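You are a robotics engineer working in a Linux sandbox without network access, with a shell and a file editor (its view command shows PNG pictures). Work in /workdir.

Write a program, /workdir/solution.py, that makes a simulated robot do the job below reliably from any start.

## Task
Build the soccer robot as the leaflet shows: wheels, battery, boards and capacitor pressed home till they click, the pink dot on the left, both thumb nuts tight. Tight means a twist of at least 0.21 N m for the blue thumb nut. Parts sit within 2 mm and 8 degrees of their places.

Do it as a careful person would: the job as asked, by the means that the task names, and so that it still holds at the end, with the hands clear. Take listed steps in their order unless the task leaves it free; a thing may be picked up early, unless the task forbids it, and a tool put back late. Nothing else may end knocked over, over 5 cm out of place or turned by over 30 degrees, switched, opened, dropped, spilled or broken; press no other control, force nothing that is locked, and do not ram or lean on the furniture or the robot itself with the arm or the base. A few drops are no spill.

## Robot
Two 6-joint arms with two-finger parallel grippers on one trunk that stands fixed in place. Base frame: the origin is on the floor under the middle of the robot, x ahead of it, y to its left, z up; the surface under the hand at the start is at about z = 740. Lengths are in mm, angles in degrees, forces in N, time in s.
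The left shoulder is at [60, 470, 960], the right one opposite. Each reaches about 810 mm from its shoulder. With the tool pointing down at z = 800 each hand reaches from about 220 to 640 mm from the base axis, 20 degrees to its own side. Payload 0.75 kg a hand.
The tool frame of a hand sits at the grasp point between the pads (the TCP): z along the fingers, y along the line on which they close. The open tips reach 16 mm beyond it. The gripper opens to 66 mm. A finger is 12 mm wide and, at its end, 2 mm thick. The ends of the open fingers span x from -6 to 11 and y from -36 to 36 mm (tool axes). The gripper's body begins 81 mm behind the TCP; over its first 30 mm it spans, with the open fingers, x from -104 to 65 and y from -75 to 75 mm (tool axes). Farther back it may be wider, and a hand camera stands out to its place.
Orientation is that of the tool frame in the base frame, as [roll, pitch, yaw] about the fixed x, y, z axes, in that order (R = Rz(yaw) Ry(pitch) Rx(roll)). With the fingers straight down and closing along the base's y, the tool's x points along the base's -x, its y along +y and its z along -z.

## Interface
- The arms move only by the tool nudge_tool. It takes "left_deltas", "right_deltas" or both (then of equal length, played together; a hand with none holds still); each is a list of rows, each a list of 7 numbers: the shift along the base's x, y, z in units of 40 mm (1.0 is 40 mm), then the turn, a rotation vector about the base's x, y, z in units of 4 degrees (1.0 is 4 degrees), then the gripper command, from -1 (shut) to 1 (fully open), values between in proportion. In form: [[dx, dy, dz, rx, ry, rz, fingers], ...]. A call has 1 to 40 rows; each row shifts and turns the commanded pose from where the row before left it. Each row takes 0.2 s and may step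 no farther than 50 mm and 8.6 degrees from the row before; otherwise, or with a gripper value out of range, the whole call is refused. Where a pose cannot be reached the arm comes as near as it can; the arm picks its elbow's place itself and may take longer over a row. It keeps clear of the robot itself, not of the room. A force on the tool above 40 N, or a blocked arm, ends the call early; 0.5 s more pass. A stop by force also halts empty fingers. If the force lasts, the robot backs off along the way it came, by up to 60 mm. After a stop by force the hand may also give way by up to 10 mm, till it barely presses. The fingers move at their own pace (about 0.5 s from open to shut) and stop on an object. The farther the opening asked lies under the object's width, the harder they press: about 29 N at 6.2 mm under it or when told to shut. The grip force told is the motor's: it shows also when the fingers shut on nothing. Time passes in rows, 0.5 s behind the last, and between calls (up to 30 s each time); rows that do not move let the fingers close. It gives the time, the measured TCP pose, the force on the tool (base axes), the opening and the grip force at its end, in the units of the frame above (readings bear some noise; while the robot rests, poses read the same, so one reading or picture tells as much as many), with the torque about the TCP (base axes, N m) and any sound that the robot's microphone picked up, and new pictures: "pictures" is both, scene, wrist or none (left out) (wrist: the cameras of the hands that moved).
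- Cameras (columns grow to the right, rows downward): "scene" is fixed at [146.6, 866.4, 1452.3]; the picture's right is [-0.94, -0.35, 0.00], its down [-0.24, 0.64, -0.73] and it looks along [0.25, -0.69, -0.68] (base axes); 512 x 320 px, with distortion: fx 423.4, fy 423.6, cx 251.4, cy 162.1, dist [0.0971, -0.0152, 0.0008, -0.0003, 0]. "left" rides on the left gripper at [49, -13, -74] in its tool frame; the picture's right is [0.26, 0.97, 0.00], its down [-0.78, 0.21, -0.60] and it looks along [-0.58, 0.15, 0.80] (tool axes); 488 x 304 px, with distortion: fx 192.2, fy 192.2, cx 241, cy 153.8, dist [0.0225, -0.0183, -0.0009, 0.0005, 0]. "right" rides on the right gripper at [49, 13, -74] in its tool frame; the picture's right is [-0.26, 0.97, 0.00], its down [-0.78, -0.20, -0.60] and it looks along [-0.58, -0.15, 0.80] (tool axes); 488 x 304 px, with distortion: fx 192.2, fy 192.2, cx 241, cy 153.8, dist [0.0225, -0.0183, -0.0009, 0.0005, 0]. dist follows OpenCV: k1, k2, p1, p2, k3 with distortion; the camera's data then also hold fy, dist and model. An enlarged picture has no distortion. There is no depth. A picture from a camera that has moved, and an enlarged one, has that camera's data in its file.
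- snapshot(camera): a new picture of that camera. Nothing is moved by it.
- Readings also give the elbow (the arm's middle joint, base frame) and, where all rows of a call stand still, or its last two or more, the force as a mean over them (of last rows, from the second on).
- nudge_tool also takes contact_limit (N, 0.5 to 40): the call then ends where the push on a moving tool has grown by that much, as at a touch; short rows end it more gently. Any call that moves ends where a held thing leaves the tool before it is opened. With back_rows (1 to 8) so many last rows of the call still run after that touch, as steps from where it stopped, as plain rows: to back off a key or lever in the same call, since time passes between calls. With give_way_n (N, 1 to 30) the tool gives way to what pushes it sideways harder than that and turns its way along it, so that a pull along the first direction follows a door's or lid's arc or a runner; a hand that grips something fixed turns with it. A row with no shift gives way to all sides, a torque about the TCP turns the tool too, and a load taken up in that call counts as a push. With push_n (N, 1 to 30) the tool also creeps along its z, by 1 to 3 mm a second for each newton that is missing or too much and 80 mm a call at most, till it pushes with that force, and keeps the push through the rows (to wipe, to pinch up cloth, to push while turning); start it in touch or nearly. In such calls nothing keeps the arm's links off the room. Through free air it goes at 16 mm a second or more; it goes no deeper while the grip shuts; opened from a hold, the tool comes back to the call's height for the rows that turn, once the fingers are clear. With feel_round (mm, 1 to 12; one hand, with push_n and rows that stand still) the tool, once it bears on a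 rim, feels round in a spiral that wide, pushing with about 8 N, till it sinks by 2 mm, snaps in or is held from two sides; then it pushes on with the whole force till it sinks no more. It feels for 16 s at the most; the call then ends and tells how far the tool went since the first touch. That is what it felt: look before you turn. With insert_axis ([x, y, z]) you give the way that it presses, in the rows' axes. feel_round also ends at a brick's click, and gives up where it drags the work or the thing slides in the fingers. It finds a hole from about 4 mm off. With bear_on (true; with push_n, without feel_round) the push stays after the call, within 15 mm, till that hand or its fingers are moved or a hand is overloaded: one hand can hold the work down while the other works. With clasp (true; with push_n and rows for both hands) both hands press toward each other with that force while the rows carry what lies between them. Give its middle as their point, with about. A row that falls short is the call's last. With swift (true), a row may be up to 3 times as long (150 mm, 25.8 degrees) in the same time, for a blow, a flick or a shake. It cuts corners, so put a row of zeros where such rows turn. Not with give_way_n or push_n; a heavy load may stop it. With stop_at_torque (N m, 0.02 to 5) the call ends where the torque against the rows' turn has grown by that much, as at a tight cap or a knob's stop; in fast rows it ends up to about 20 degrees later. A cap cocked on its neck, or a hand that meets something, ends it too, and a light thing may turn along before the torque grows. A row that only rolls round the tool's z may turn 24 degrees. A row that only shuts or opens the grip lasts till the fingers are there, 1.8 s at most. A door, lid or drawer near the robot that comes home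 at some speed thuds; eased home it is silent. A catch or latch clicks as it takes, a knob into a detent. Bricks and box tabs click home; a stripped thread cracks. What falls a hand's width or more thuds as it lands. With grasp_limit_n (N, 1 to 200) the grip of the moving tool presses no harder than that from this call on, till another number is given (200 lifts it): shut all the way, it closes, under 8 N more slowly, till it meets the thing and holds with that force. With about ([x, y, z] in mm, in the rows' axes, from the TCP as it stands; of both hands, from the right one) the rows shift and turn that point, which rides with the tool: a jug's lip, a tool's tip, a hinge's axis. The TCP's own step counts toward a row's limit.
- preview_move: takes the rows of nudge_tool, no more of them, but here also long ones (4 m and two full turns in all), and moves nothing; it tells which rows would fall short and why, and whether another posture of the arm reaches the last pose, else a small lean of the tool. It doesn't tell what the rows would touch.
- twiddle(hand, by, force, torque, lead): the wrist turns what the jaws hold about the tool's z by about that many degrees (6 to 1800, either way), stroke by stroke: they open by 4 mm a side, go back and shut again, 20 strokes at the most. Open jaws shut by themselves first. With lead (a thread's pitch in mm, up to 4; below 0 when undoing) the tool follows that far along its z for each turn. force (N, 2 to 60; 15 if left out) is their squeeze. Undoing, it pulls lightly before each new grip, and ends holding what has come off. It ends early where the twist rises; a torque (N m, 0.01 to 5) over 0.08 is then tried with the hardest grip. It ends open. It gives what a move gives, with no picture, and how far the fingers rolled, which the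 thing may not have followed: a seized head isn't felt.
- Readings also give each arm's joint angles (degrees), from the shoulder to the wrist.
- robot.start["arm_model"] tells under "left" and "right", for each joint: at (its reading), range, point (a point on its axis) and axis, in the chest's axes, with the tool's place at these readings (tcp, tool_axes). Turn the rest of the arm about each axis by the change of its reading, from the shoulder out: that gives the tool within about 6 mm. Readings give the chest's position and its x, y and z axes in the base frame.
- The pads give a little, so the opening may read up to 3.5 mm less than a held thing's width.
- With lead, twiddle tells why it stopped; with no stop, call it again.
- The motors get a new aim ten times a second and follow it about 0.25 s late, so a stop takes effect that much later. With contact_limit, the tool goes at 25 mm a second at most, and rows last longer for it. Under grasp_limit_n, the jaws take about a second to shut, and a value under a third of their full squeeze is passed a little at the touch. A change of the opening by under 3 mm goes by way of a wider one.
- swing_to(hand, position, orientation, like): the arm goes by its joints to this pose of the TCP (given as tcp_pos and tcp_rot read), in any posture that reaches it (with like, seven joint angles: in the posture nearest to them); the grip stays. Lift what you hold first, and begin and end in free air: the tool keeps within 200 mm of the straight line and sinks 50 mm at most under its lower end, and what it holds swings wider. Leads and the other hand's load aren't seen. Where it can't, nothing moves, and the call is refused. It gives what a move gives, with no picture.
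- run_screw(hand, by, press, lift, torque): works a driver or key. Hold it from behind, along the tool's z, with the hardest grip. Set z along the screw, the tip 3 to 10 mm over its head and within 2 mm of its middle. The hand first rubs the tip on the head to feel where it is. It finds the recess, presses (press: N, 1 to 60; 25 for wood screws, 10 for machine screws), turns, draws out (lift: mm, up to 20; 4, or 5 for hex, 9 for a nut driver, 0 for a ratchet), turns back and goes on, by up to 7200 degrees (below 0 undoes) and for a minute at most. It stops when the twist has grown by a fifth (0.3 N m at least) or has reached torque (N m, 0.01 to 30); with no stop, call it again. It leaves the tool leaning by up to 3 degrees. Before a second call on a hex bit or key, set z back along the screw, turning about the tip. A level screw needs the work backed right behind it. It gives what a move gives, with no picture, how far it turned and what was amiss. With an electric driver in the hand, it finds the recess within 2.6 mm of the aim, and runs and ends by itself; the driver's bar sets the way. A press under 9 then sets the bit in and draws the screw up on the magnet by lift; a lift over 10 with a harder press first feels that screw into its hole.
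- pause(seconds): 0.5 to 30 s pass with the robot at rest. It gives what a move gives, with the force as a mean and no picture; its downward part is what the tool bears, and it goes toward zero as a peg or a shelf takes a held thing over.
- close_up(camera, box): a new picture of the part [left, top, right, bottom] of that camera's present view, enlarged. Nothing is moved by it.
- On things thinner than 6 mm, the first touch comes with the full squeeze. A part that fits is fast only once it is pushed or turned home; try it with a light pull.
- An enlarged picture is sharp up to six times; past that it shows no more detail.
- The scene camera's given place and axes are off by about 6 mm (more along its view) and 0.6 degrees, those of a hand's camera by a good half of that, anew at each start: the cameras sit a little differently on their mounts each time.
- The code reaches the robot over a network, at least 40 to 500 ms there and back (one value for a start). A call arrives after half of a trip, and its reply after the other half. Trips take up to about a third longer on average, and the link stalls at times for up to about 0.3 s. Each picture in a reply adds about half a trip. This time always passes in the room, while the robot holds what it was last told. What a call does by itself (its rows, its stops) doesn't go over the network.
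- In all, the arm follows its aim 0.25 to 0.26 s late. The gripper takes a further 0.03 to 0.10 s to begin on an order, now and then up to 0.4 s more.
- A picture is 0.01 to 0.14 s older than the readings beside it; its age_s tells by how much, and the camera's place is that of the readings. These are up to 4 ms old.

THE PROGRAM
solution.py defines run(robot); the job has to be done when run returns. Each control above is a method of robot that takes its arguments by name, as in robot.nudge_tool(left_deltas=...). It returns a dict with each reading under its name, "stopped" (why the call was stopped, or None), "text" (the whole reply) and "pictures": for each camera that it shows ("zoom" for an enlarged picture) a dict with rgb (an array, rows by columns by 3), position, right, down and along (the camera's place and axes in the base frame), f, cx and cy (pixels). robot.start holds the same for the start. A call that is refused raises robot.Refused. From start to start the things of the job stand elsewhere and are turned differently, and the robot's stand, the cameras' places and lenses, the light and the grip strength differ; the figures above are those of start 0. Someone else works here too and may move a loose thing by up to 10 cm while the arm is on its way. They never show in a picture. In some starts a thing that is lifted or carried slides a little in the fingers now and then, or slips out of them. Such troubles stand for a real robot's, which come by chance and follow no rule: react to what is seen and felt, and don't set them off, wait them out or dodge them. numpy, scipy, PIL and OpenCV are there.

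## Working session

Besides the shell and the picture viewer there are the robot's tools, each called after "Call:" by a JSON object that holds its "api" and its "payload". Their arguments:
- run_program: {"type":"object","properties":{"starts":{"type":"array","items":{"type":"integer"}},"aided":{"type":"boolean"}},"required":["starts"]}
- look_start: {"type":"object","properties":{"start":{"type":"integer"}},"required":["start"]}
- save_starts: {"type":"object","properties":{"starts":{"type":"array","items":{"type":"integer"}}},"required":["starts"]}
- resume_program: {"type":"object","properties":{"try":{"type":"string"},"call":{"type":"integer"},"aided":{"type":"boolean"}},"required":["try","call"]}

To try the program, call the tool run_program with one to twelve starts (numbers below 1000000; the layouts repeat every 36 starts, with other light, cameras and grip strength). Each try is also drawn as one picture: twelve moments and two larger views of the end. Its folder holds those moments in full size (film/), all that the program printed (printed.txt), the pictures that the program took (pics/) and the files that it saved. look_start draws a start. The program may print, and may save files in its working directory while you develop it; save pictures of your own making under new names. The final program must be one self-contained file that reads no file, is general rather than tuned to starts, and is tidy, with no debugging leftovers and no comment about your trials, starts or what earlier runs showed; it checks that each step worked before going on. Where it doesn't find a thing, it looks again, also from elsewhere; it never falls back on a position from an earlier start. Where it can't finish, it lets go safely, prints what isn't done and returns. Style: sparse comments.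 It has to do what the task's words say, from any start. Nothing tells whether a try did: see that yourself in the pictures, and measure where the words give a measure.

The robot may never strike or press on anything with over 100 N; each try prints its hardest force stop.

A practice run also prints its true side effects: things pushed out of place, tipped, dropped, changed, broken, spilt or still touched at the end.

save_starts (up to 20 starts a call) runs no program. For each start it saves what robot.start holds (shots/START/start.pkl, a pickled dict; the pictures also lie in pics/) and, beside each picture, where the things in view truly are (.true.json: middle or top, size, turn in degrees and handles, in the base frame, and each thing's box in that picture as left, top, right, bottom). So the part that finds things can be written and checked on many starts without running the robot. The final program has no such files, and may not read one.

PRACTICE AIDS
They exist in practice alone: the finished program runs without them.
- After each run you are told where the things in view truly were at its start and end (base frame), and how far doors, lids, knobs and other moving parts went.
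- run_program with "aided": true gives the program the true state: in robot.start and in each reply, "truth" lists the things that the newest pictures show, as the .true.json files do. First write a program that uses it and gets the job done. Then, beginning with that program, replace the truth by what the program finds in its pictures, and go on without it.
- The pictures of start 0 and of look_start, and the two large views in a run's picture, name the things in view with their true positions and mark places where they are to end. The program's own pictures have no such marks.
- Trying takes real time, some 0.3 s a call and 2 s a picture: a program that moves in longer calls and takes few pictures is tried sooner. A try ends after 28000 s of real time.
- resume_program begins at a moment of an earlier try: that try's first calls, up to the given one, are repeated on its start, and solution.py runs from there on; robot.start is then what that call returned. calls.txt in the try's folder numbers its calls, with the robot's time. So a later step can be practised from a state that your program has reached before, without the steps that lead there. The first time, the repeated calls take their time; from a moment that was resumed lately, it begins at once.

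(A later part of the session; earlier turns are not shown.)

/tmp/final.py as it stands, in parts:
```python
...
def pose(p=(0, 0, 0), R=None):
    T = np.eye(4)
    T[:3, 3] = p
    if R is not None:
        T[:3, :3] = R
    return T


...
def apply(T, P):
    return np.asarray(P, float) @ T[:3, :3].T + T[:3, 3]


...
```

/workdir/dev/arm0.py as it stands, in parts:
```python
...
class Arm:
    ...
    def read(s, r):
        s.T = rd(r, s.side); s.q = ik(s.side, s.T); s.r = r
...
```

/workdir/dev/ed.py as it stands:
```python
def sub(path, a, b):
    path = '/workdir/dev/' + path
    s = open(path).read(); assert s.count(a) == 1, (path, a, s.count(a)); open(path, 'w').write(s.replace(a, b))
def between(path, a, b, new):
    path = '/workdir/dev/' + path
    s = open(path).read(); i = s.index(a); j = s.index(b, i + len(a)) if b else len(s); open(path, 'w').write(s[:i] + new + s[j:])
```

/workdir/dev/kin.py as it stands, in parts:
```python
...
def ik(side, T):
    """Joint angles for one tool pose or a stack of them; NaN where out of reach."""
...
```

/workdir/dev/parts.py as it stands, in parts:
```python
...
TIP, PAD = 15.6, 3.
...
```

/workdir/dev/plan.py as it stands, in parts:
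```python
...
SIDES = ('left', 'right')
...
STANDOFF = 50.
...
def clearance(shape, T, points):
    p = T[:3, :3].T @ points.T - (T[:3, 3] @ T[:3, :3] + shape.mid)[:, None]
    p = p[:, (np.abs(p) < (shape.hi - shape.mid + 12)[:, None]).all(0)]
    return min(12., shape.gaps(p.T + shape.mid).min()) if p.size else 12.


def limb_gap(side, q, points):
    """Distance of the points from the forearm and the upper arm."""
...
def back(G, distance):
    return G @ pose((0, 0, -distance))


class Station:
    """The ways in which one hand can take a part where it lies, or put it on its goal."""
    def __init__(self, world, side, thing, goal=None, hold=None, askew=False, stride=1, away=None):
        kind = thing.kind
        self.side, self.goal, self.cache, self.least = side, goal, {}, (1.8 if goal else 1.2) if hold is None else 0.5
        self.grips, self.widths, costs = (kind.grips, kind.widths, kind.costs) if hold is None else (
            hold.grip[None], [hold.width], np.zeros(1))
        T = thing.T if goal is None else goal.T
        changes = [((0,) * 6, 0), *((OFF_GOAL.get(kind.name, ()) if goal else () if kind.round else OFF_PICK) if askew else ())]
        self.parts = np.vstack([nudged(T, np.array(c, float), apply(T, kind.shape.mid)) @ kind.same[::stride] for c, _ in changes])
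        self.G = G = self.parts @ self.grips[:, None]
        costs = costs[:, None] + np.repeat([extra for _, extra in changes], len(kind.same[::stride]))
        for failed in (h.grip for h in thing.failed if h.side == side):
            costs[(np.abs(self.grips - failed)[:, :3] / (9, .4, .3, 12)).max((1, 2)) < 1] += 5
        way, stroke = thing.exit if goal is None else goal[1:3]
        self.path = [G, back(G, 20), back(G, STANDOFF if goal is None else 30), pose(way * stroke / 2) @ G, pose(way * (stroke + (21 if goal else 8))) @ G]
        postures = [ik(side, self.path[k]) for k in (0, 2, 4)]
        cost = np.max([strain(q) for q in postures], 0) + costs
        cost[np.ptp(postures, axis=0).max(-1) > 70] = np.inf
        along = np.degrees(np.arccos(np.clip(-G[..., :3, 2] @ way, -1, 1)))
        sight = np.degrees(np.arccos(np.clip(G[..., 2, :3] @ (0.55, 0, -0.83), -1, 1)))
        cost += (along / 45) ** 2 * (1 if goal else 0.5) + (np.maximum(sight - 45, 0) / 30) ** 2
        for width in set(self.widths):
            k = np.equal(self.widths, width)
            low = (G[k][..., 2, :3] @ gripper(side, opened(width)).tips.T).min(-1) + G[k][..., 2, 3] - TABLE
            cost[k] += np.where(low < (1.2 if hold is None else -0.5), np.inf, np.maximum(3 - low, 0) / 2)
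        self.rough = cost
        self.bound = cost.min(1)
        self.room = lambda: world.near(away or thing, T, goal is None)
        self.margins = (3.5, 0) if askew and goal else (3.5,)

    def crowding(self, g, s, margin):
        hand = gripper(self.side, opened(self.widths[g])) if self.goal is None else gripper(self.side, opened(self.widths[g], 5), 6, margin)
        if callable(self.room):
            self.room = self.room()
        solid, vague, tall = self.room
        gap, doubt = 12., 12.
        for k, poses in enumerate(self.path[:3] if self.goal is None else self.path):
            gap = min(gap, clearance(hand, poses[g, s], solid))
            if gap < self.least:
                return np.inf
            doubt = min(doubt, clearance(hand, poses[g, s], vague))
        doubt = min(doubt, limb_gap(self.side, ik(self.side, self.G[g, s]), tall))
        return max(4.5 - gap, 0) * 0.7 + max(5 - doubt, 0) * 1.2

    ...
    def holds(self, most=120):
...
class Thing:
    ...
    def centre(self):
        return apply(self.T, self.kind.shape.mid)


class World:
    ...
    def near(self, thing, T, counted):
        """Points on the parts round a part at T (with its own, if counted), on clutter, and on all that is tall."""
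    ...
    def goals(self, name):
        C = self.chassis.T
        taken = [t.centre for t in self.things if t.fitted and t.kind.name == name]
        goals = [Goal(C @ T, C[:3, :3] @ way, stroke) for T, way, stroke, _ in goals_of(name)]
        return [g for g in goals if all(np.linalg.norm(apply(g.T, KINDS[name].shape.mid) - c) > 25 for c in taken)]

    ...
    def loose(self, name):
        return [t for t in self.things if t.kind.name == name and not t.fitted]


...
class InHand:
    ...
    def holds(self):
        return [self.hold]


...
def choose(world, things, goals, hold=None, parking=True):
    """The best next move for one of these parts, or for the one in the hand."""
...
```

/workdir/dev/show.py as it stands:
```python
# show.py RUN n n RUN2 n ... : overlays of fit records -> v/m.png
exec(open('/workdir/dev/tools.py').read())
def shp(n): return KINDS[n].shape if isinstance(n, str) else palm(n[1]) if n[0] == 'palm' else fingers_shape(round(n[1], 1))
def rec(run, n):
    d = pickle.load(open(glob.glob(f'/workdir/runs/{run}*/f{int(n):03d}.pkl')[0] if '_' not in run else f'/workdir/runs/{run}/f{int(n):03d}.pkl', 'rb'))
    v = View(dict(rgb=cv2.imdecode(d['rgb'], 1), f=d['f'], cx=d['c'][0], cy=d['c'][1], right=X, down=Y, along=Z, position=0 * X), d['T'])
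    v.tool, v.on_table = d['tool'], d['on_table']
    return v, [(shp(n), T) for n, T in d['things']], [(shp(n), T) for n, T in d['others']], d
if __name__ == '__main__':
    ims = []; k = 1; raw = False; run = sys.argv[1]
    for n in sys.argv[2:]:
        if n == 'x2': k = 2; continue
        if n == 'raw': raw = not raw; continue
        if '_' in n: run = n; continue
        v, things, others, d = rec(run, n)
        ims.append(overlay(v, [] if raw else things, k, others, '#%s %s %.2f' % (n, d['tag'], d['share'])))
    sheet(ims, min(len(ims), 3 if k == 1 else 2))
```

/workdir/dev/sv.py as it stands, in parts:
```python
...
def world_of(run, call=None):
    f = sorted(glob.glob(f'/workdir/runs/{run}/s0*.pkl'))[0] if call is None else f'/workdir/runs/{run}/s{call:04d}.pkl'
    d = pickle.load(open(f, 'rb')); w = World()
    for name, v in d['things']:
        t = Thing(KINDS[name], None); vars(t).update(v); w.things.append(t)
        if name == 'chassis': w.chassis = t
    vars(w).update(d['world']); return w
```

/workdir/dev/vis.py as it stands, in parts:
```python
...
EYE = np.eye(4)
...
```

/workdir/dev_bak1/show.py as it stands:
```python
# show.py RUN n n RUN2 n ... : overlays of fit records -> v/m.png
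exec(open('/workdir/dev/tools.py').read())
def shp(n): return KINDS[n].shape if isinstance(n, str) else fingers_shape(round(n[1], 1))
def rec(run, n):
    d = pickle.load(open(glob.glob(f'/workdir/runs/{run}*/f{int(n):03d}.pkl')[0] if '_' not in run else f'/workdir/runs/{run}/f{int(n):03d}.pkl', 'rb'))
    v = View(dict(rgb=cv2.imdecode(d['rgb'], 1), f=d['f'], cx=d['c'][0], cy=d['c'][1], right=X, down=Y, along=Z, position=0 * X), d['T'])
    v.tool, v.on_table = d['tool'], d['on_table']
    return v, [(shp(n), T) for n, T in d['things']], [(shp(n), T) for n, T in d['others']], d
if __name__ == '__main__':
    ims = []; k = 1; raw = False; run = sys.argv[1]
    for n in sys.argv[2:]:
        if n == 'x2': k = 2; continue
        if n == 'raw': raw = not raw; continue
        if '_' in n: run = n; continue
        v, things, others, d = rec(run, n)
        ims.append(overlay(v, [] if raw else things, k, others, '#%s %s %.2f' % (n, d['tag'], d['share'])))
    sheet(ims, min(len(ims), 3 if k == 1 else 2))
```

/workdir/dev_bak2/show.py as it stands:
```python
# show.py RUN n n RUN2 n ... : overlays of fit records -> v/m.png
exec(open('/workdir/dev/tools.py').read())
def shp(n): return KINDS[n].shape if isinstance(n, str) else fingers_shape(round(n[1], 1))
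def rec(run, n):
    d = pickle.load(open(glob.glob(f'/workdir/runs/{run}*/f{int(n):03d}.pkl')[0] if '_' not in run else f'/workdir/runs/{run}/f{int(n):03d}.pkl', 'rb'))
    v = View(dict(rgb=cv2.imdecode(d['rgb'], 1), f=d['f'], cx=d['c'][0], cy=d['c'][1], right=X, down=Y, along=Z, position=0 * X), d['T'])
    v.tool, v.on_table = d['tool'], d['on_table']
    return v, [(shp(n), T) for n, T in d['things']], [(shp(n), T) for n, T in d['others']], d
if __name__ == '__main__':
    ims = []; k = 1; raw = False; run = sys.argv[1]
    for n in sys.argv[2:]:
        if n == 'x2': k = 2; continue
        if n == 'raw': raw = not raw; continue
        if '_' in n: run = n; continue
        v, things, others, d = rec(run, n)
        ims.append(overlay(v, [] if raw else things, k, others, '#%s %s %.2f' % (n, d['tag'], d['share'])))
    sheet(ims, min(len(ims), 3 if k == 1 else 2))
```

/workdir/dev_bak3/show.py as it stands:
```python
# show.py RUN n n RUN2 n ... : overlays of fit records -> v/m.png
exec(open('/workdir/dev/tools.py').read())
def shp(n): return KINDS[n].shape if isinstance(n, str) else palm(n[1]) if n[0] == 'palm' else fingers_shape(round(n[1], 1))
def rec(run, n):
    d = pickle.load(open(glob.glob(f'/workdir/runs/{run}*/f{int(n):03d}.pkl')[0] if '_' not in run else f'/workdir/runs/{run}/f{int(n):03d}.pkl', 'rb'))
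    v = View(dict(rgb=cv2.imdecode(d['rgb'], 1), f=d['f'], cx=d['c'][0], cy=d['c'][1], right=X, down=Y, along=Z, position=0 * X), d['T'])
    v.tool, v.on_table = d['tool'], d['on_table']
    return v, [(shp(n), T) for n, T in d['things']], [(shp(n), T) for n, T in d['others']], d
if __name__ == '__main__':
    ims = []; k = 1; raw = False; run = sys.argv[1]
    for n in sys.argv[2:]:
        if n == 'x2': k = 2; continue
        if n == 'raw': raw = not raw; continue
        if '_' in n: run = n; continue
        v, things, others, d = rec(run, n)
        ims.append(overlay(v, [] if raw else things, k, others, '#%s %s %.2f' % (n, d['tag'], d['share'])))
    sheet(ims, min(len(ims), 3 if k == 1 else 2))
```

```bash
cd /workdir; grep "THINGS\|WAY\|HEMMED\|SAVED" runs/045_start23/log.txt | cut -c1-700; echo; grep "THINGS\|WAY\|HEMMED\|SAVED" runs/045_start26/log.txt | cut -c1-700 | head -20; W=170 ./tl 045_start26 640 700
```

```text
187 SAVED survey call 122 min 5 cpu 27 rss 289
187 THINGS chassis 100@502,-57,819 deck 88@577,-282,765 bar 96@359,-313,756 wheel 95@386,240,747 wheel 94@329,390,747 wheel 94@613,372,747 wheel 93@316,119,747 battery 77@551,-418,753 nut 87@437,-146,747 nut 81@395,-43,747 solenoid 82@402,72,752 motor 89@544,89,774 motor 88@645,-15,774 motor 88@538,247,774 motor 83@308,281,774 red 79@438,-249,767 blue 84@438,-327,766 spacer 84@374,-175,760 spacer 82@315,-160,760 capacitor 74@477,-317,763 clutter 5468
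187 HEMMED
187 WAY solenoid right 1.0 True None [ 0.5  0.  -0.9 -6.4  0.  19.1]
226 WAY solenoid right 0.5 True None [ 0.5  0.  -0.9 -7.5 -0.3 18.7]
262 SAVED 20 call 158 min 7 cpu 32 rss 318
262 WAY motor left 6.0 None right [ 0.   0.  -1.   3.   0.  34.1]
300 WAY motor left 6.0 None right [ 0.  -0.  -1.   3.7  0.9 35. ]
341 WAY motor right 1.6 True None [ 0.  -1.   0.  -0.5  7.3 22. ]
389 SAVED 19 call 210 min 12 cpu 68 rss 471
389 WAY motor left 7.1 None right [-0.2  0.  -1.   4.4  0.  33.4]
445 WAY motor left 7.1 None right [-0.2 -0.  -1.   4.4  0.8 33.4]
496 WAY motor right 0.8 True None [ 0.  -1.   0.  -0.4  8.9 23.7]
546 SAVED 18 call 263 min 15 cpu 90 rss 471
546 WAY motor left 8.9 None right [ 0.3  0.  -0.9 -5.8  0.  32.6]
587 WAY motor left 8.5 None right [ 0.3 -0.2 -0.9 -4.6  2.7 31.8]
657 WAY motor right 3.1 True None [ 0.8  0.6  0.3 -6.4 -4.4 24.5]
700 SAVED 17 call 312 min 19 cpu 106 rss 471
700 WAY nut right 4.0 False None [ 0.   0.  -1.   3.   0.  20.6]
779 WAY nut right 4.0 False None [ 0.   0.  -1.   3.   0.  20.6]
855 WAY spacer right 4.0 False None [ 0.   0.  -1.   3.   0.  40.6]
922 WAY deck right 10.7 False None [ 0.   0.  -1.   5.  22.  18.1]
989 WAY spacer right 4.0 False None [ 0.   0.  -1.   3.   0.  40.6]
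1048 WAY spacer right 4.0 False None [ 0.   0.  -1.   3.   0.  40.6]
1102 WAY spacer right 4.0 False None [ 0.   0.  -1.   3.   0.  40.6]
1156 WAY spacer right 4.0 False None [ 0.   0.  -1.   3.   0.  40.6]
1210 WAY spacer right 4.0 False None [ 0.   0.  -1.   3.   0.  40.6]
1270 WAY spacer right 4.0 False None [ 0.   0.  -1.   3.   0.  40.6]
1320 WAY spacer right 4.0 False None [ 0.   0.  -1.   3.   0.  40.6]
1372 WAY spacer right 4.0 False None [ 0.   0.  -1.   3.   0.  40.6]
1423 WAY spacer right 4.0 False None [ 0.   0.  -1.   3.   0.  40.6]
1472 WAY spacer right 4.0 False None [ 0.   0.  -1.   3.   0.  40.6]
1519 WAY spacer right 4.0 False None [ 0.   0.  -1.   3.   0.  40.6]
1569 WAY spacer right 4.0 False None [ 0.   0.  -1.   3.   0.  40.6]
1620 WAY spacer right 4.0 False None [ 0.   0.  -1.   3.   0.  40.6]
1670 WAY spacer right 4.0 False None [ 0.   0.  -1.   3.   0.  40.6]
1717 WAY spacer right 4.0 False None [ 0.   0.  -1.   3.   0.  40.6]
1762 WAY spacer right 4.0 False None [ 0.   0.  -1.   3.   0.  40.6]

190 SAVED survey call 121 min 6 cpu 44 rss 293
190 THINGS chassis 100@509,41,819 deck 90@588,-199,764 bar 97@366,-213,755 wheel 96@406,333,747 wheel 95@411,201,747 wheel 81@707,392,747 wheel 74@382,464,747 battery 92@599,-383,753 nut 82@372,51,747 nut 80@338,147,747 solenoid 87@641,93,752 motor 90@638,-1,773 motor 83@570,222,774 motor 78@499,541,773 motor 72@543,437,752 red 75@445,-151,765 blue 84@446,-227,765 spacer 88@311,394,760 spacer 87@326,-18,760 capacitor 68@434,-302,765 clutter 7244
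190 HEMMED
190 WAY solenoid left 17.3 False None [-0.3  0.  -0.9 13.5  0.  24. ]
258 WAY solenoid left 0.1 True None [ 0.2  0.  -1.  -4.3  0.  21. ]
271 WAY solenoid left 0.3 True None [ 0.1 -0.  -1.  -4.2 -0.1 20.1]
322 SAVED 20 call 178 min 9 cpu 55 rss 325
322 WAY motor left 1.1 True None [-1.   0.  -0.   8.6  0.  28.5]
354 WAY motor left 1.2 True None [ 1.  -0.   0.  -8.6  1.1 29.4]
430 SAVED 19 call 225 min 13 cpu 75 rss 421
430 WAY motor left 9.4 True None [-0.9  0.  -0.5  9.   0.  34.1]
480 WAY motor left 2.6 True None [-0.6 -0.6 -0.5  6.8  5.4 33.7]
535 SAVED 18 call 262 min 16 cpu 87 rss 421
535 WAY motor left 10.0 True None [-0.9  0.  -0.5  5.9  0.  32.4]
590 WAY motor left 3.3 True None [-0.8  0.3 -0.5  7.1 -3.3 32. ]
640 SAVED 17 call 297 min 19 cpu 113 rss 807
640 WAY motor right 15.8 None left [-0.8  0.  -0.6  9.3  0.  47.9]
1175 WAY motor left 14.1 True None [-0.9  0.   0.5 12.   0.  22. ]
1228 WAY motor left 3.2 True None [ 0.7  0.5  0.5 -8.9 -6.2 22.1]
1236 WAY motor left 8.2 True None [ 0.7  0.5  0.5 -8.9 -6.2 22.1]
640 #107 sight 0.82 [0.2 -0.1 0 ] [-0.3 -0.1 -0.2] sd 0.15 
640 #108 find 0.87 [0 0.8 -0.5] [-0.7 0.7 1.1] sd 2.18 
640 after [0 0.8 -0.5 -0.7 0.7 1.1] [0.3 0.9 0.6 2.1 2.2 0.6]
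640 SAVED 17 call 297 min 19 cpu 113 rss 807
640 WAY motor right 15.8 None left [-0.8 0 -0.6 9.3 0 47.9]
686 #109 find 0.97 [0.8 1.2 -0.9] [0.2 0 0 ] sd 5.0 
688 #110 find 0.98 [-0.2 -0.1 -0.1] [-0.1 0.1 0 ] sd 2.0 
693 gripped motor 23.7 25 [0 -0.2 1.3 0.3 0 0 ]
695 TROUBLE the motor slipped out
696 ~ stopped in row 1 (right hand): the held thing left the tool; the commanded pose is now the measured one
```

View /workdir/runs/045_start23/film.png

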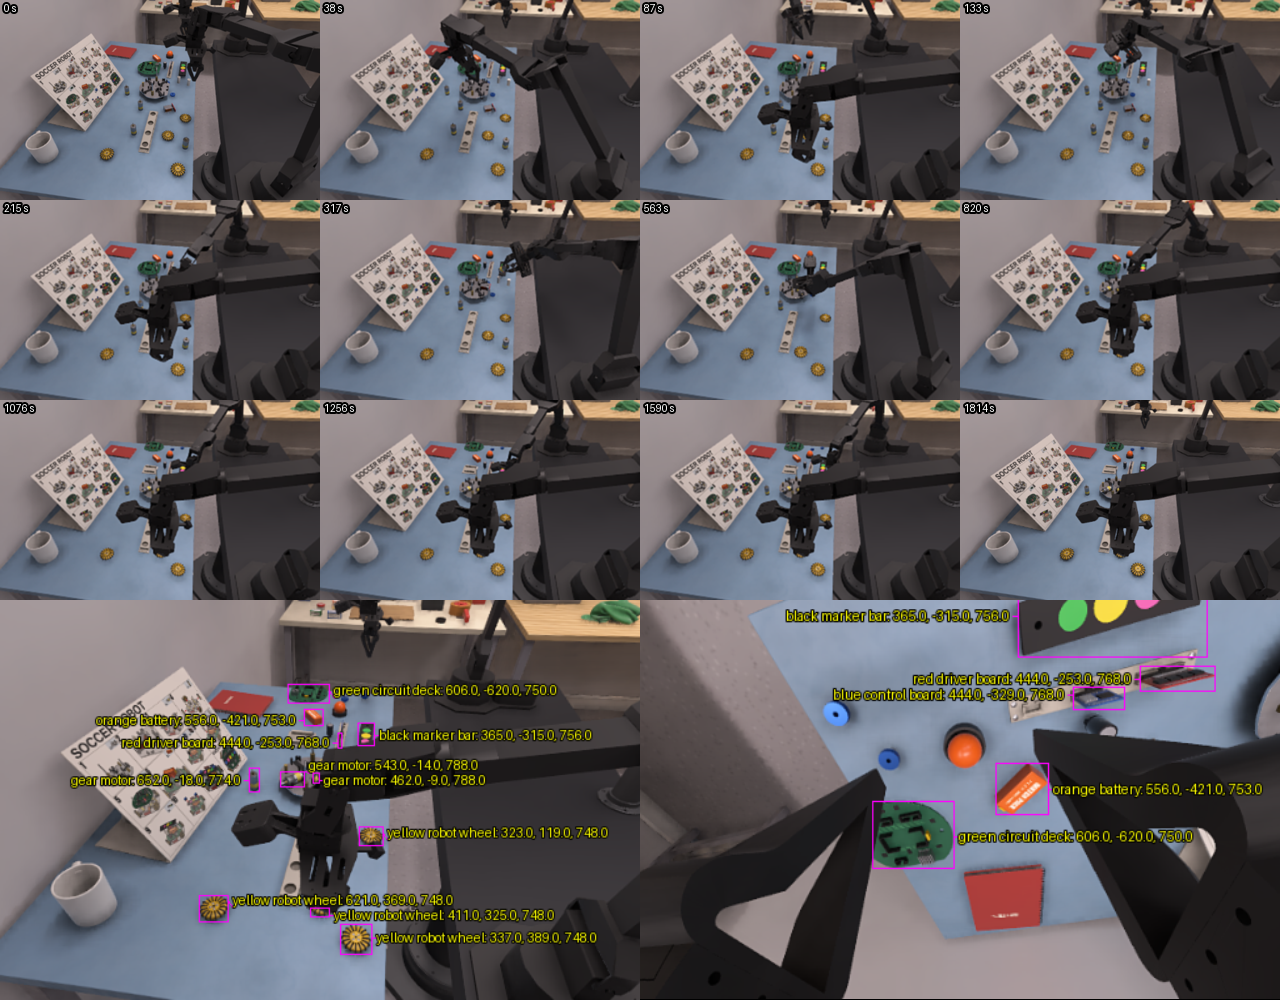

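```bash
cd /workdir/dev; cat > x.py <<'E'
from ed import *
sub('plan.py', '''        self.G = G = self.parts @ self.grips[:, None]
''', '''        G = self.parts @ self.grips[:, None]
''')
sub('plan.py', '''        self.path = [G, back(G, 20), back(G, STANDOFF if goal is None else 30), pose(way * stroke / 2) @ G, pose(way * (stroke + (21 if goal else 8))) @ G]
        postures = [ik(side, self.path[k]) for k in (0, 2, 4)]
''', '''        self.path = [(EYE, 0), (EYE, 20), (EYE, 30 if goal else STANDOFF), (pose(way * stroke / 2), 0), (pose(way * (stroke + (21 if goal else 8))), 0)]
        postures = [ik(side, lift @ back(G, distance)) for lift, distance in self.path[::2]]
''')
sub('plan.py', '''        self.rough = cost
        self.bound = cost.min(1)
        self.room = lambda: world.near(away or thing, T, goal is None)
''', '''        self.rough, self.bound = cost, cost.min(1)
        self.room = lambda: world.near(away or thing, T, goal is None)
''')
sub('plan.py', '''        gap, doubt = 12., 12.
        for k, poses in enumerate(self.path[:3] if self.goal is None else self.path):
            gap = min(gap, clearance(hand, poses[g, s], solid))
            if gap < self.least:
                return np.inf
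            doubt = min(doubt, clearance(hand, poses[g, s], vague))
        doubt = min(doubt, limb_gap(self.side, ik(self.side, self.G[g, s]), tall))
''', '''        gap, doubt, G = 12., 12., self.parts[s] @ self.grips[g]
        for lift, distance in self.path if self.goal else self.path[:3]:
            gap = min(gap, clearance(hand, lift @ back(G, distance), solid))
            if gap < self.least:
                return np.inf
            doubt = min(doubt, clearance(hand, lift @ back(G, distance), vague))
        doubt = min(doubt, limb_gap(self.side, ik(self.side, G), tall))
''')
E
python3 x.py; grep -n "\.G\b" *.py | head; cat tools.py | head -20; cat > x4.py <<'E'
exec(open('/workdir/dev/sv.py').read())
import resource
for run, calls, p in (('045_start23', (122, 158, 312), (645, -15)), ('045_start26', (121, 178, 297), (638, -1)))[int(sys.argv[1]):][:1]:
    for call in calls:
        w = world_of(run, call)
        for t in w.things: t.failed = []
        m = min(w.loose('motor'), key=lambda t: np.linalg.norm(t.centre[:2] - p))
        for askew in (False,):
            for s in SIDES:
                st = Station(w, s, m, askew=askew); H = st.holds(400)
                print(run, call, s, 'finite rough', np.isfinite(st.bound).sum(), 'holds', len(H), [(round(h.cost, 1), h.grip[:3, 2].round(1).tolist(), apply(h.grip, (PAD, 0, TIP - 7)).round().tolist(), ik(s, h.part @ h.grip)[1:3].round().tolist()) for h in H[:3]])
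        t0 = time.process_time(); way = choose(w, [m], w.goals('motor')); print('   way', way.cost, way.goal and way.goal.final, way.taker and way.taker.side, 'cpu %.0f' % (time.process_time() - t0), 'rss', resource.getrusage(0).ru_maxrss // 1024, flush=True)
E
cd ..; ./mk; (./py dev/x4.py 0 > /tmp/o0 2>&1 & ./py dev/x4.py 1 > /tmp/o1 2>&1; wait); cat /tmp/o0 /tmp/o1
```

```text
x.py:2:sub('plan.py', '''        self.G = G = self.parts @ self.grips[:, None]
x.py:22:        doubt = min(doubt, limb_gap(self.side, ik(self.side, self.G[g, s]), tall))
import pickle, glob, sys, time, json
def trace(*a, **k): pass
for f in ('kin', 'vis', 'parts', 'arm', 'plan', 'find', 'job'):
    exec(compile(open(f'/workdir/dev/{f}.py').read(), f'/workdir/dev/{f}.py', 'exec'))
np.set_printoptions(precision=2, suppress=True, linewidth=200)

def overlay(view, things, k=2, others=(), text=''):
    im = cv2.resize(view.rgb[..., ::-1], None, fx=k, fy=k, interpolation=cv2.INTER_CUBIC)
    im = (255 * (im / 255.) ** 0.7).astype(np.uint8)
    for i, (shape, T) in enumerate(things):
        e = Edges(view, shape, T, list(others) + things[:i] + things[i + 1:], gap=3, most=3000)
        if not len(e.P): continue
        _, uv, _, off, q = e.search(T, 2., 1.)
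        for p, o, qq in zip(uv, off, q):
            x, y = ((p + .5) * k - .5).round().astype(int)
            im[y:y + 1 + (k > 1), x:x + 1 + (k > 1)] = (0, 255, 0) if qq > .25 and abs(o) < 1.3 else (0, 0, 255)
    cv2.putText(im, text, (3, 13), 0, 0.45, (0, 255, 255), 1)
    return im

def sheet(ims, cols, out='/workdir/v/m.png'):
045_start23 122 left finite rough 0 holds 0 []
045_start23 122 right finite rough 20 holds 0 []
   way inf None None cpu 59 rss 305
045_start23 158 left finite rough 0 holds 0 []
045_start23 158 right finite rough 20 holds 0 []
   way inf None None cpu 60 rss 305
045_start23 312 left finite rough 0 holds 0 []
045_start23 312 right finite rough 20 holds 0 []
   way inf None None cpu 17 rss 305
045_start26 121 left finite rough 6 holds 0 []
045_start26 121 right finite rough 14 holds 6 [(np.float64(7.0), [-0.8, 0.0, -0.6], [1.0, 0.0, 45.0], [68.0, 41.0]), (np.float64(7.0), [0.8, 0.0, -0.6], [-1.0, 0.0, 45.0], [68.0, 41.0]), (np.float64(7.7), [0.9, 0.0, -0.5], [-1.0, 0.0, 44.0], [68.0, 47.0])]
   way 14.76024895388761 None left cpu 23 rss 153
045_start26 178 left finite rough 6 holds 0 []
045_start26 178 right finite rough 14 holds 6 [(np.float64(7.0), [-0.8, 0.0, -0.6], [1.0, 0.0, 45.0], [68.0, 41.0]), (np.float64(7.0), [0.8, 0.0, -0.6], [-1.0, 0.0, 45.0], [68.0, 41.0]), (np.float64(7.7), [0.9, 0.0, -0.5], [-1.0, 0.0, 44.0], [68.0, 47.0])]
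   way 14.76024895388761 None left cpu 22 rss 153
045_start26 297 left finite rough 6 holds 0 []
045_start26 297 right finite rough 14 holds 6 [(np.float64(7.0), [-0.8, 0.0, -0.6], [1.0, 0.0, 45.0], [68.0, 41.0]), (np.float64(7.0), [0.8, 0.0, -0.6], [-1.0, 0.0, 45.0], [68.0, 41.0]), (np.float64(7.7), [0.9, 0.0, -0.5], [-1.0, 0.0, 44.0], [68.0, 47.0])]
   way 15.769917215184735 None left cpu 17 rss 287
```

```bash
cd /workdir; ./py dev/show.py 045_start20 470 471 472 474 475 479 raw; cp v/m.png v/a.png; ./py dev/show.py 045_start26 109 110 111 112 113 114; cp v/m.png v/b.png; grep "THINGS" runs/045_start20/log.txt | cut -c1-700; grep -v "#" runs/045_start26/log.txt | sed -n '/^695/,/^1270/p' | cut -c1-170 | head -50
```

```text
194 THINGS chassis 100@454,-64,818 deck 88@490,-287,765 bar 93@307,-317,755 wheel 94@363,193,747 wheel 93@287,342,747 wheel 92@291,99,747 wheel 91@521,162,747 battery 72@526,-585,753 nut 84@454,-163,747 nut 74@383,12,747 solenoid 86@546,45,751 motor 87@610,159,774 motor 82@274,205,774 motor 80@360,326,774 motor 77@297,-135,773 red 79@386,-256,767 blue 72@385,-333,768 spacer 86@588,-53,760 spacer 80@435,60,760 capacitor 62@466,-434,763 clutter 7062
695 TROUBLE the motor slipped out
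696   ~ stopped in row 1 (right hand): the held thing left the tool; the commanded pose is now the measured one
852 refound motor 6 (array([529.3,  90.8, 808.4]), np.float64(0.57), array([-1., -0., -0.]))
906 studied motor 3 0.00 0.00 [0. 0. 0. 0. 0. 0.]
906 TROUBLE the motor is not where it was
1081 refound motor 6 (array([781.2, 195.5, 752.5]), np.float64(0.59), array([-1.,  0.,  0.]))
1119 studied motor 3 0.00 0.00 [ 0.  0.  0. -0. -0.  0.]
1119 TROUBLE the motor is not where it was
1175 refound motor 3 (array([536.3,  79.6, 789.2]), np.float64(0.64), array([-1., -0.,  0.]))
1175 WAY motor left 14.1 True None [-0.9  0.   0.5 12.   0.  22. ]
1226 gripped motor 26.3 25 [-1.   1.1  0.7 -0.3 -0.6 -0.5]
1228 WAY motor left 3.2 True None [ 0.7  0.5  0.5 -8.9 -6.2 22.1]
1236   ~ stopped in row 9 (left hand): the force on the tool passed its limit at 40 N (the readings are from after the stop); the commanded pose is now the measured one
1236 TROUBLE the left arm was stopped: stopped in row 9 (left hand): the force on the tool passed its limit at 40 N (the readings are from after the stop); the commanded 
1236 WAY motor left 8.2 True None [ 0.7  0.5  0.5 -8.9 -6.2 22.1]
1241   ~ stopped in row 7 (left hand): the force on the tool passed its limit at 40 N (the readings are from after the stop); the commanded pose is now the measured one
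1241 TROUBLE the left arm was stopped: stopped in row 7 (left hand): the force on the tool passed its limit at 40 N (the readings are from after the stop); the commanded 
1241 WAY motor left 13.2 True None [ 0.7  0.5  0.5 -8.9 -6.2 22.1]
1253 aim [  2.2  -1.  -17.1  -0.6  -0.6   0.2] [2.5 2.5 3.  4.1 4.1 1.8]
1253 watch 17 3.9 (np.float64(8.3), array([  23.,  134., -134.]))
1269 TROUBLE the chassis is not where it was
1294 relocated 0.2 [ -1.  -19.1  -1.2  -1.1   0.6   8.7]
1303 relocated 0.1 [ 6.8 -2.7 -7.1 -1.3 -0.5  0.1]
1313 relocated 0.2 [ 3.2  0.9 -3.6  2.  -1.5 -1.3]
1313 WAY motor left 18.6 True None [ 0.7  0.5  0.6 -9.7 -6.3 20.4]
1343 aim [  1.3  -0.9 -22.6  -0.2  -0.2  -0.2] [2.5 2.5 3.1 4.2 4.1 1.7]
1343 watch 16 4.0 (np.float64(8.4), array([  23.,  134., -134.]))
1354 TROUBLE the chassis is not where it was
1382 relocated 0.2 [ 10.6 -30.2   5.8  -0.8   1.4  -0.6]
1392 relocated 0.1 [-11.7 -21.   -5.4  -1.3   0.6   0.7]
1400 relocated 0.1 [ 23.6 -16.6   0.6  -1.1  -0.2   8.7]
1400 WAY motor left 18.9 None right [ 0.7  0.5  0.6 -9.7 -6.3 20.4]
1442 taken 24.1 25 [-0.3  0.6  1.2  0.1 -0.6  0.4]
1452 WAY motor right 12.9 False None [ -0.3   0.8  -0.4   3.9 -12.2  27.4]
1471 down 7.9 8.4 [ 0.  -0.3  0.  -0.2 -0.   0.1] [ -3.2 -11.7   2. ] 
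1472 down 5.4 5.8 [ 0.1 -0.   0.  -0.  -0.   0.1] [ -3.9 -12.5   2.6] 
1474 down 2.9 2.2 [ 0.6 -0.3  0.  -0.  -0.  -0. ] [ -4.5 -11.5   2.4] 
1475 down -0.3 1.2 [ 0.1 -0.5  0.  -0.1  0.  -0. ] [ -5.2 -13.6   3.8] 
1476 down -2.8 0.9 [-0.8 -2.   0.  -0.4  0.2 -0.1] [ -5.7 -12.9   6.1] 
1483 WAY motor left 6.3 True None [-0.9  0.   0.5 12.   0.  27.5]
1508 gripped motor 23.7 25 [ 0.1 -0.   0.2  0.2 -0.1 -0.2]
1510 WAY motor left 13.2 False None [-0.8  0.3  0.5  9.  -4.6 25.2]
1530 down 9.3 9.0 [-1.3  0.5  0.   0.1  0.3 -0.4] [ 2.6 -0.5  2.3] 
1531 down 6.5 5.7 [-0.6  0.2  0.   0.1  0.1 -0.3] [ 1.2 -0.9  2.7] 
1532 down 3.2 3.3 [-0.3  0.3  0.   0.   0.2 -0.4] [1.9 0.5 2.4] 
1534 down 0.7 1.2 [-0.1  0.3  0.   0.1  0.2 -0.3] [ 2.5 -0.2  1.7] 
1535 down -1.8 1.0 [-0.1  0.3  0.   0.1  0.2 -0.2] [-5.  -0.6  6.1] 
1537 down -3.5 -0.0 [-2.1 -0.7  0.  -0.3  0.3 -0. ] [-10.    0.2   9.7] 
1538 down -4 -0.3 [-2.6 -1.1  0.  -0.2  0.5 -0.2] [ 4.9 -2.8 13.6] 
1546 WAY motor left 6.3 True None [-0.9  0.   0.5 12.   0.  27.5]
```

View /workdir/v/a.png

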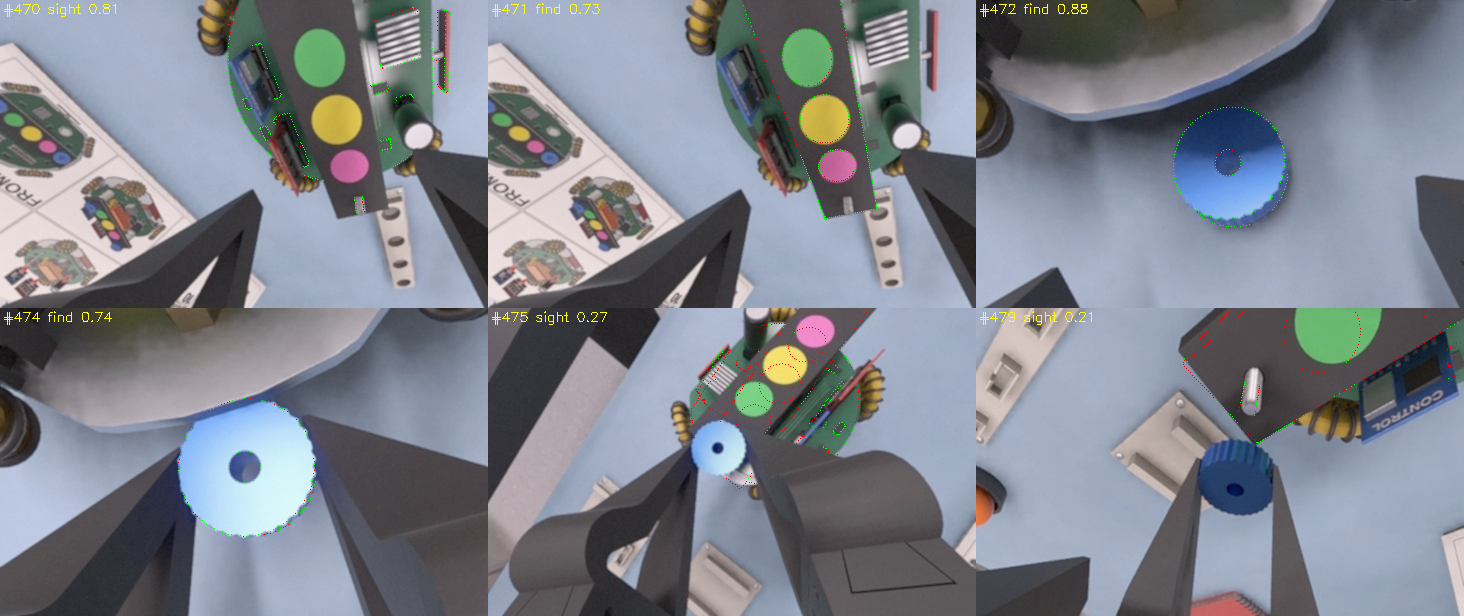

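View /workdir/v/b.png

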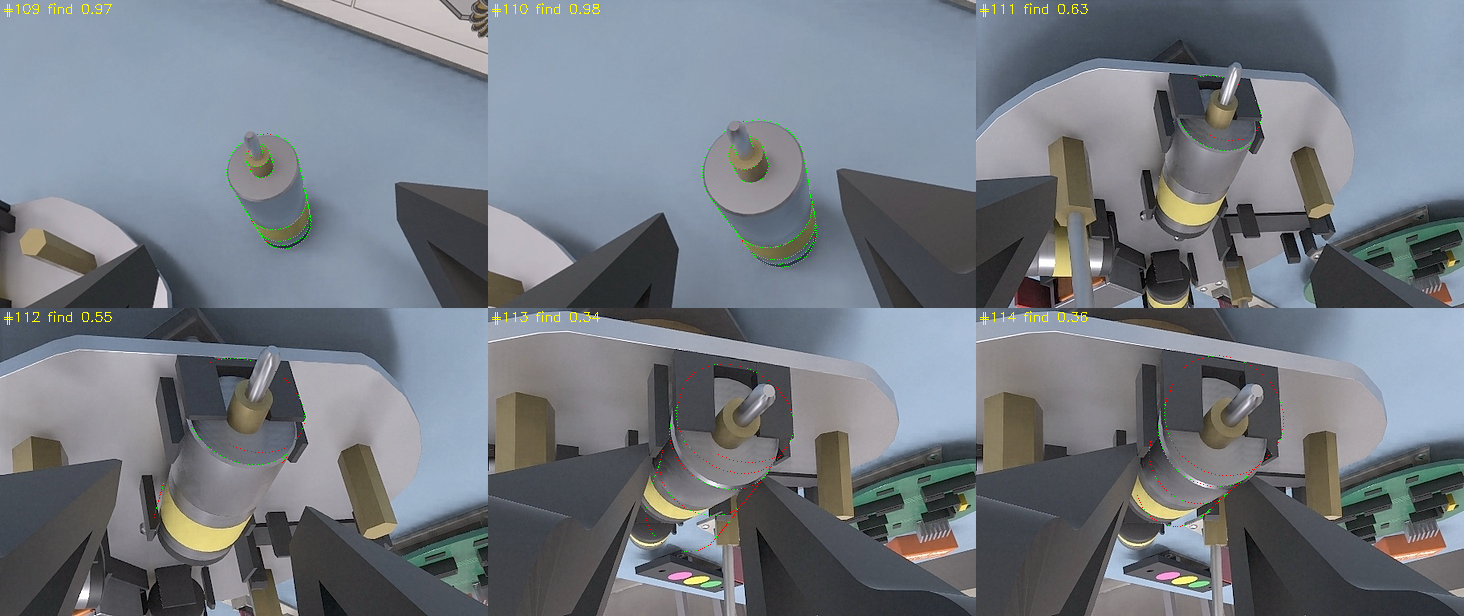

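```bash
cd /workdir; W=150 ./tl 045_start28 1480 1840 "sight\|near\|watch" | grep -v " news\| down" | head -120
```

```text
1486 studied capacitor 4 0.88 0.88 [-0.1 0 1.7 -0.2 0.8 -2. ]
1486 keyed 6 7.7 -36.7
1486 WAY capacitor right 0.7 True None [0 0.5 -0.9 0 -6.9 41.9]
1500 #274 find 0.88 [0 0 1.2] [-0.4 0 0 ] sd 1.0 
1502 #275 find 0.98 [0 -0.2 -0.8] [0.2 -0.1 0 ] sd 1.38 
1506 gripped capacitor 20.1 22 [-0.1 -0.4 0.7 -0.1 0 0 ]
1508 #276 find 0.92 [0 -0.2 -0.3] [0.4 0.1 0 ] sd 5.09 
1508 WAY capacitor right 0.4 True None [0 0.5 -0.9 -0.1 -6.2 41.5]
1518 #278 find 0.70 [-0.1 0 0.8] [-0.1 -0.1 0 ] sd 5.1 
1518 aim [0.9 1. -21.9 -0.1 -0.1 -0.9] [0.7 1.9 1.9 5. 1.4 7.2]
1526 #280 find 1.00 [0.1 0 0.2] [-0.1 0.2 0 ] sd 5.1 
1526 #282 find 0.58 [-2.6 1.3 -3. ] [-2.7 0.3 0.3] sd 4.25 
1526 #283 find 0.57 [-1.7 -1.5 -0.2] [1.7 1.3 3.1] sd 3.78 
1526 #284 find 0.56 [-2.4 2. -1.7] [1.8 -0.8 3. ] sd 6.33 
1526 #285 find 0.52 [-2.2 -2.8 0.7] [-3.5 0.7 1.8] sd 3.27 
1526 #286 find 0.40 [-2.5 0.1 -3.3] [-0.9 0 0.4] sd 5.56 
1526 #287 find 0.39 [-4.3 0 -0.7] [-0.4 0.5 0.9] sd 4.42 
1526 #288 find 0.32 [-0.3 0.5 -0.4] [0.4 -0.1 1.2] sd 2.48 
1526 #289 find 0.59 [-4.9 -3.9 -5.7] [-2. 0.9 0.2] sd 5.62 
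1526 #290 find 0.62 [1.4 3.4 -3.3] [-2.2 0 -0.3] sd 4.05 
1526 #291 find 0.43 [-6. -2.1 -1.6] [1.3 0.3 -3. ] sd 4.75 
1526 #292 find 0.63 [3.4 9. -0.4] [-2.5 0.1 4.8] sd 4.47 
1526 #293 find 0.72 [-0.8 -6.4 2.8] [-1. 0.2 -2.2] sd 5.82 
1526 aim [1.9 1.4 -17.7 1. -0.6 0.2] [0.4 0.5 0.5 0.9 0.8 5.3]
1531 #295 find 0.96 [0.1 -0.1 2.5] [0.1 0.3 0.1] sd 10.2 
1531 #297 find 0.62 [0 -1.3 -3. ] [-2.9 -1.7 4. ] sd 6.22 
1531 aim [-1.1 1.3 -13.3 3. 0.8 -3.7] [0.3 0.6 0.6 1.4 0.8 7.4]
1547 rocked 7.2 [-0.1 -1.8 0 -0.8 0.2 0 ] [-6.8 -6.9 5.2] 
1549 #299 find 0.64 [0 -0.3 0.4] [-1.1 0 0 ] sd 5.09 
1549 #301 find 0.70 [1.1 0.7 -0.9] [3.1 1.2 1. ] sd 8.03 
1549 aim [-0.4 -2.3 0 -1.8 -0.4 -2.7] [0.3 0.6 0.6 1.3 0.8 5.8]
1549 left 8.6 [-0.2 -3. 0 -1.8 -0.4 -2.7] [3.1 4.1 8.2] 
1562 rocked 8.5 [0.2 -1.9 0 -1. 0.3 0.1] [1.9 3.2 6.4] 
1563 #303 find 1.00 [0.1 -0.8 2.5] [0.2 0.2 0.1] sd 10.19 
1563 #305 find 0.69 [1. 1.1 -2.9] [2.5 0.9 0.7] sd 8.1 
1563 aim [-0.2 -1.3 0 -2.8 0.8 -6.1] [0.3 0.6 0.6 1.3 1. 8.3]
1563 left 8.2 [-0.6 -2.4 0 -2.8 0.8 -6.1] [2.1 2.2 9.9] 
1568 #307 find 1.00 [-0.1 -0.3 1.1] [0.3 0 0 ] sd 5.09 
1568 #309 find 0.60 [-0.7 1.9 -0.8] [0.3 0.1 0.9] sd 4.12 
1568 #310 find 0.63 [0.1 -0.9 -1.5] [-5.8 0.5 -11.4] sd 4.9 
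1568 #311 find 0.65 [0.9 0.8 -1.9] [4.2 -1.8 6.3] sd 5.1 
1568 #312 find 0.53 [-1.4 -2.8 1.4] [-2. 0.9 -0.6] sd 2.95 
1568 #313 find 0.25 [0 0.6 -0.5] [-0.3 0 0.3] sd 3.66 
1568 #314 find 0.33 [-1.9 -2.6 3.3] [-3.8 0.6 1.2] sd 2.76 
1568 #315 find 0.23 [0.4 0.3 -0.3] [-0.2 -0.2 1.2] sd 2.91 
1568 #316 find 0.60 [-3.9 -3.3 -4.3] [0.8 0.6 -0.1] sd 3.7 
1568 #317 find 0.60 [4.1 4.1 1.1] [-1.6 -0.7 2.4] sd 8.36 
1568 #318 find 0.51 [-5.7 -5.1 0.6] [-0.4 -0.8 4.7] sd 2.82 
1568 #319 find 0.33 [3.3 4.1 -0.9] [-0.7 -0.1 -0.4] sd 5.77 
1568 #320 find 0.40 [-1.2 -3.2 -1.7] [-0.6 0 -0.3] sd 5.33 
1568 #321 find 0.29 [-2. -2.4 0.1] [0.5 -0.8 1.7] sd 7.12 
1568 aim [-2.7 -4. -20.3 -4.1 1.5 -3.6] [0.4 0.5 0.5 0.9 0.8 4.5]
1573 #323 find 1.00 [0 -0.1 0.9] [0.1 0.1 0 ] sd 5.1 
1573 #325 find 0.63 [-0.5 0.3 -3.3] [-2. -0.9 1.3] sd 7.33 
1573 aim [1.1 0.7 -13.2 1.8 0.6 -0.9] [0.3 0.6 0.6 1.3 0.7 5.9]
1586 rocked 8.1 [-1. -2. 0 -0.4 0 0.2] [1.2 1.6 4.9] 
1588 #327 find 0.78 [-0.1 0.2 0.8] [0.3 -0.1 -0.1] sd 5.1 
1588 #329 find 0.56 [0.5 0.2 -0.8] [0 0.5 -0.7] sd 3.32 
1588 #330 find 0.45 [0.7 0.7 -0.4] [0 -0.2 -0.1] sd 3.8 
1588 #331 find 0.55 [0.1 1.6 -0.5] [1.3 -0.3 -1.2] sd 8.1 
1588 #332 find 0.44 [-0.4 -0.2 0.2] [-0.6 0.2 1.3] sd 3.3 
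1588 #333 find 0.35 [0.5 4.4 -4.9] [3.4 -0.7 0.9] sd 6.71 
1588 #334 find 0.38 [2. -2. 2.7] [-0.4 0 -3. ] sd 2.79 
1588 #335 find 0.41 [4.3 7.6 -3.7] [5. -1.2 1.1] sd 4.96 
1588 #336 find 0.44 [-2.8 -1.5 -1.8] [4. -1. 1.8] sd 3.82 
1588 #337 find 0.72 [6.6 2. -1.5] [-0.8 -0.5 0.4] sd 10.36 
1588 aim [-2. -1.5 0 -0.6 0.4 -0.1] [0.4 0.5 0.6 1.2 0.9 6.5]
1588 left 8.9 [-2.2 -1.7 0 -0.6 0.4 -0.1] [0.4 2.9 7.4] 
1600 rocked 12.2 [1. 0.4 0 -0.5 0.4 -0.1] [-3.5 -4.1 -3.1] 
1605 #339 find 0.82 [0 0.5 0.5] [0.6 -0.1 0 ] sd 5.09 
1605 #341 find 0.65 [1. 1. -0.1] [-0.5 -0.3 -1.8] sd 3.13 
1605 aim [-1. -0.8 0 -1.3 1.4 1.2] [0.3 0.5 0.6 1.1 0.7 3.7]
1605 left 8.5 [-1.5 -1.3 0 -1.3 1.4 1.2] [-11.4 -14.1 7.6] 
1610 TROUBLE the capacitor has between the fingers
1617 WAY capacitor right 5.6 True None [0.1 0.5 -0.9 -1.2 -6.8 41.3]
1625 #343 find 0.39 [-0.1 -0.1 0.3] [0.1 -0.1 0 ] sd 5.1 
1625 #344 find 0.39 [0 -0.1 -0.1] [-0.3 0.1 0.4] sd 4.73 
1625 #345 find 0.29 [-0.3 -1.1 0.5] [2.3 -0.5 0.3] sd 9.54 
1625 #346 find 0.27 [0.1 0.4 0.4] [0.2 -0.1 -0.2] sd 5.72 
1625 #347 find 0.32 [0 -1. 0.] [1.6 -0.3 -2.6] sd 6.2 
1625 #348 find 0.29 [0.4 2.9 0.7] [-0.9 0.2 -3.6] sd 5.73 
1625 #349 find 0.38 [-1.3 -4.4 0.7] [-1.6 0.6 1. ] sd 2.78 
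1625 #350 find 0.19 [0 0.1 -0.1] [-0.4 0.1 0 ] sd 5.1 
1625 #351 find 0.33 [0 0 -0.1] [0.7 -0.1 0 ] sd 5.1 
1625 #352 find 0.21 [0.2 0.8 0 ] [0.4 -0.1 0 ] sd 5.1 
1625 #353 find 0.36 [0 0.2 -0.1] [-0.2 0 0 ] sd 5.1 
1625 #354 find 0.31 [-0.2 -0.8 -0.3] [1.5 -0.3 0 ] sd 10.15 
1625 #355 find 0.26 [0 0.1 0 ] [-0.3 0.1 0 ] sd 5.1 
1625 aim [0.3 1.3 -22. 0 -0.7 -2. ] [0.9 2.4 2.4 5.6 1.8 7.2]
1636 #357 find 0.39 [0 0.2 0.3] [0.9 -0.2 -0.1] sd 10.19 
1636 #358 find 0.45 [0 -0.1 0.1] [-0.2 0.2 0.8] sd 9.0 
1636 #359 find 0.32 [-0.3 -1.1 0.4] [2.1 -0.5 0.4] sd 9.51 
1636 #360 find 0.32 [0.4 1.8 -0.3] [0.3 -0.1 0 ] sd 5.36 
1636 #361 find 0.38 [-0.4 -1.9 0 ] [2.7 -0.6 1.2] sd 6.95 
1636 #362 find 0.36 [0 1.7 1.1] [-0.1 0.4 -0.5] sd 2.73 
1636 #363 find 0.38 [-1.2 -4.1 0.2] [-0.6 0.3 3.3] sd 3.16 
1636 #364 find 0.18 [0.6 3.3 2.2] [-7.6 1.3 1.9] sd 9.27 
1636 #365 find 0.30 [-0.2 -1. -0.2] [1.6 -0.4 -0.2] sd 10.13 
1636 #366 find 0.17 [0.1 0.2 0 ] [0.3 -0.1 0 ] sd 5.1 
1636 #367 find 0.42 [-0.4 -1.5 0.1] [-3.3 0.8 0.2] sd 10.03 
1636 #368 find 0.31 [-0.1 -0.8 -0.4] [1.5 -0.3 0 ] sd 10.15 
1636 #369 find 0.07 [0 0 0.] [-0.1 0 0 ] sd 5.1 
1636 #371 find 0.73 [-1.1 -2.3 -6.3] [-3.4 1.6 -0.5] sd 7.71 
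1636 aim [1.2 3.2 -16.5 3.7 -2.3 -1.8] [0.4 0.9 0.5 1.4 1. 6. ]
1642 #373 find 0.41 [-0.3 -1.7 0.1] [-1.3 0.1 0.1] sd 10.17 
1642 #374 find 0.41 [0 -0.2 -0.2] [0.5 0 1.7] sd 8.54 
1642 #375 find 0.21 [0.2 0.9 0.2] [0.3 0 0.2] sd 4.79 
1642 #376 find 0.27 [0 -0.2 -0.1] [-2.3 0.5 0.8] sd 6.96 
1642 #377 find 0.44 [-0.5 -0.7 0.8] [-3.4 1. 2.9] sd 4.5 
1642 #378 find 0.32 [0.1 0.9 1. ] [-0.1 0.1 -2.2] sd 6.65 
1642 #379 find 0.24 [0.1 0.2 0.1] [0.6 -0.1 0 ] sd 2.98 
1642 #380 find 0.18 [-0.3 -1.3 -0.4] [1.2 -0.3 0 ] sd 10.15 
1642 #381 find 0.39 [-0.3 -1. 0.8] [0.5 -0.1 0 ] sd 10.19 
1642 #382 find 0.13 [0 0 -0.] [-0.2 0 0 ] sd 5.1 
1642 #383 find 0.42 [-0.2 -0.1 0.5] [-1.1 0.2 0.1] sd 10.19 
1642 #384 find 0.22 [0 -0.1 0 ] [0.2 -0.1 0 ] sd 5.1 
1642 #385 find 0.17 [0 0 0.] [0 0 -0.] sd 5.1 
1642 #387 find 0.68 [0.1 0.2 2.6] [1.2 -0.1 -3.1] sd 5.51 
1642 aim [-0.3 -1.3 -17.1 -1.2 -0.1 1.3] [0.4 0.9 0.5 1.3 1. 5.2]
1657 rocked 8.4 [-1.5 -1.7 0 -0.5 0.1 0.3] [-2. -2. 2.8] 
```

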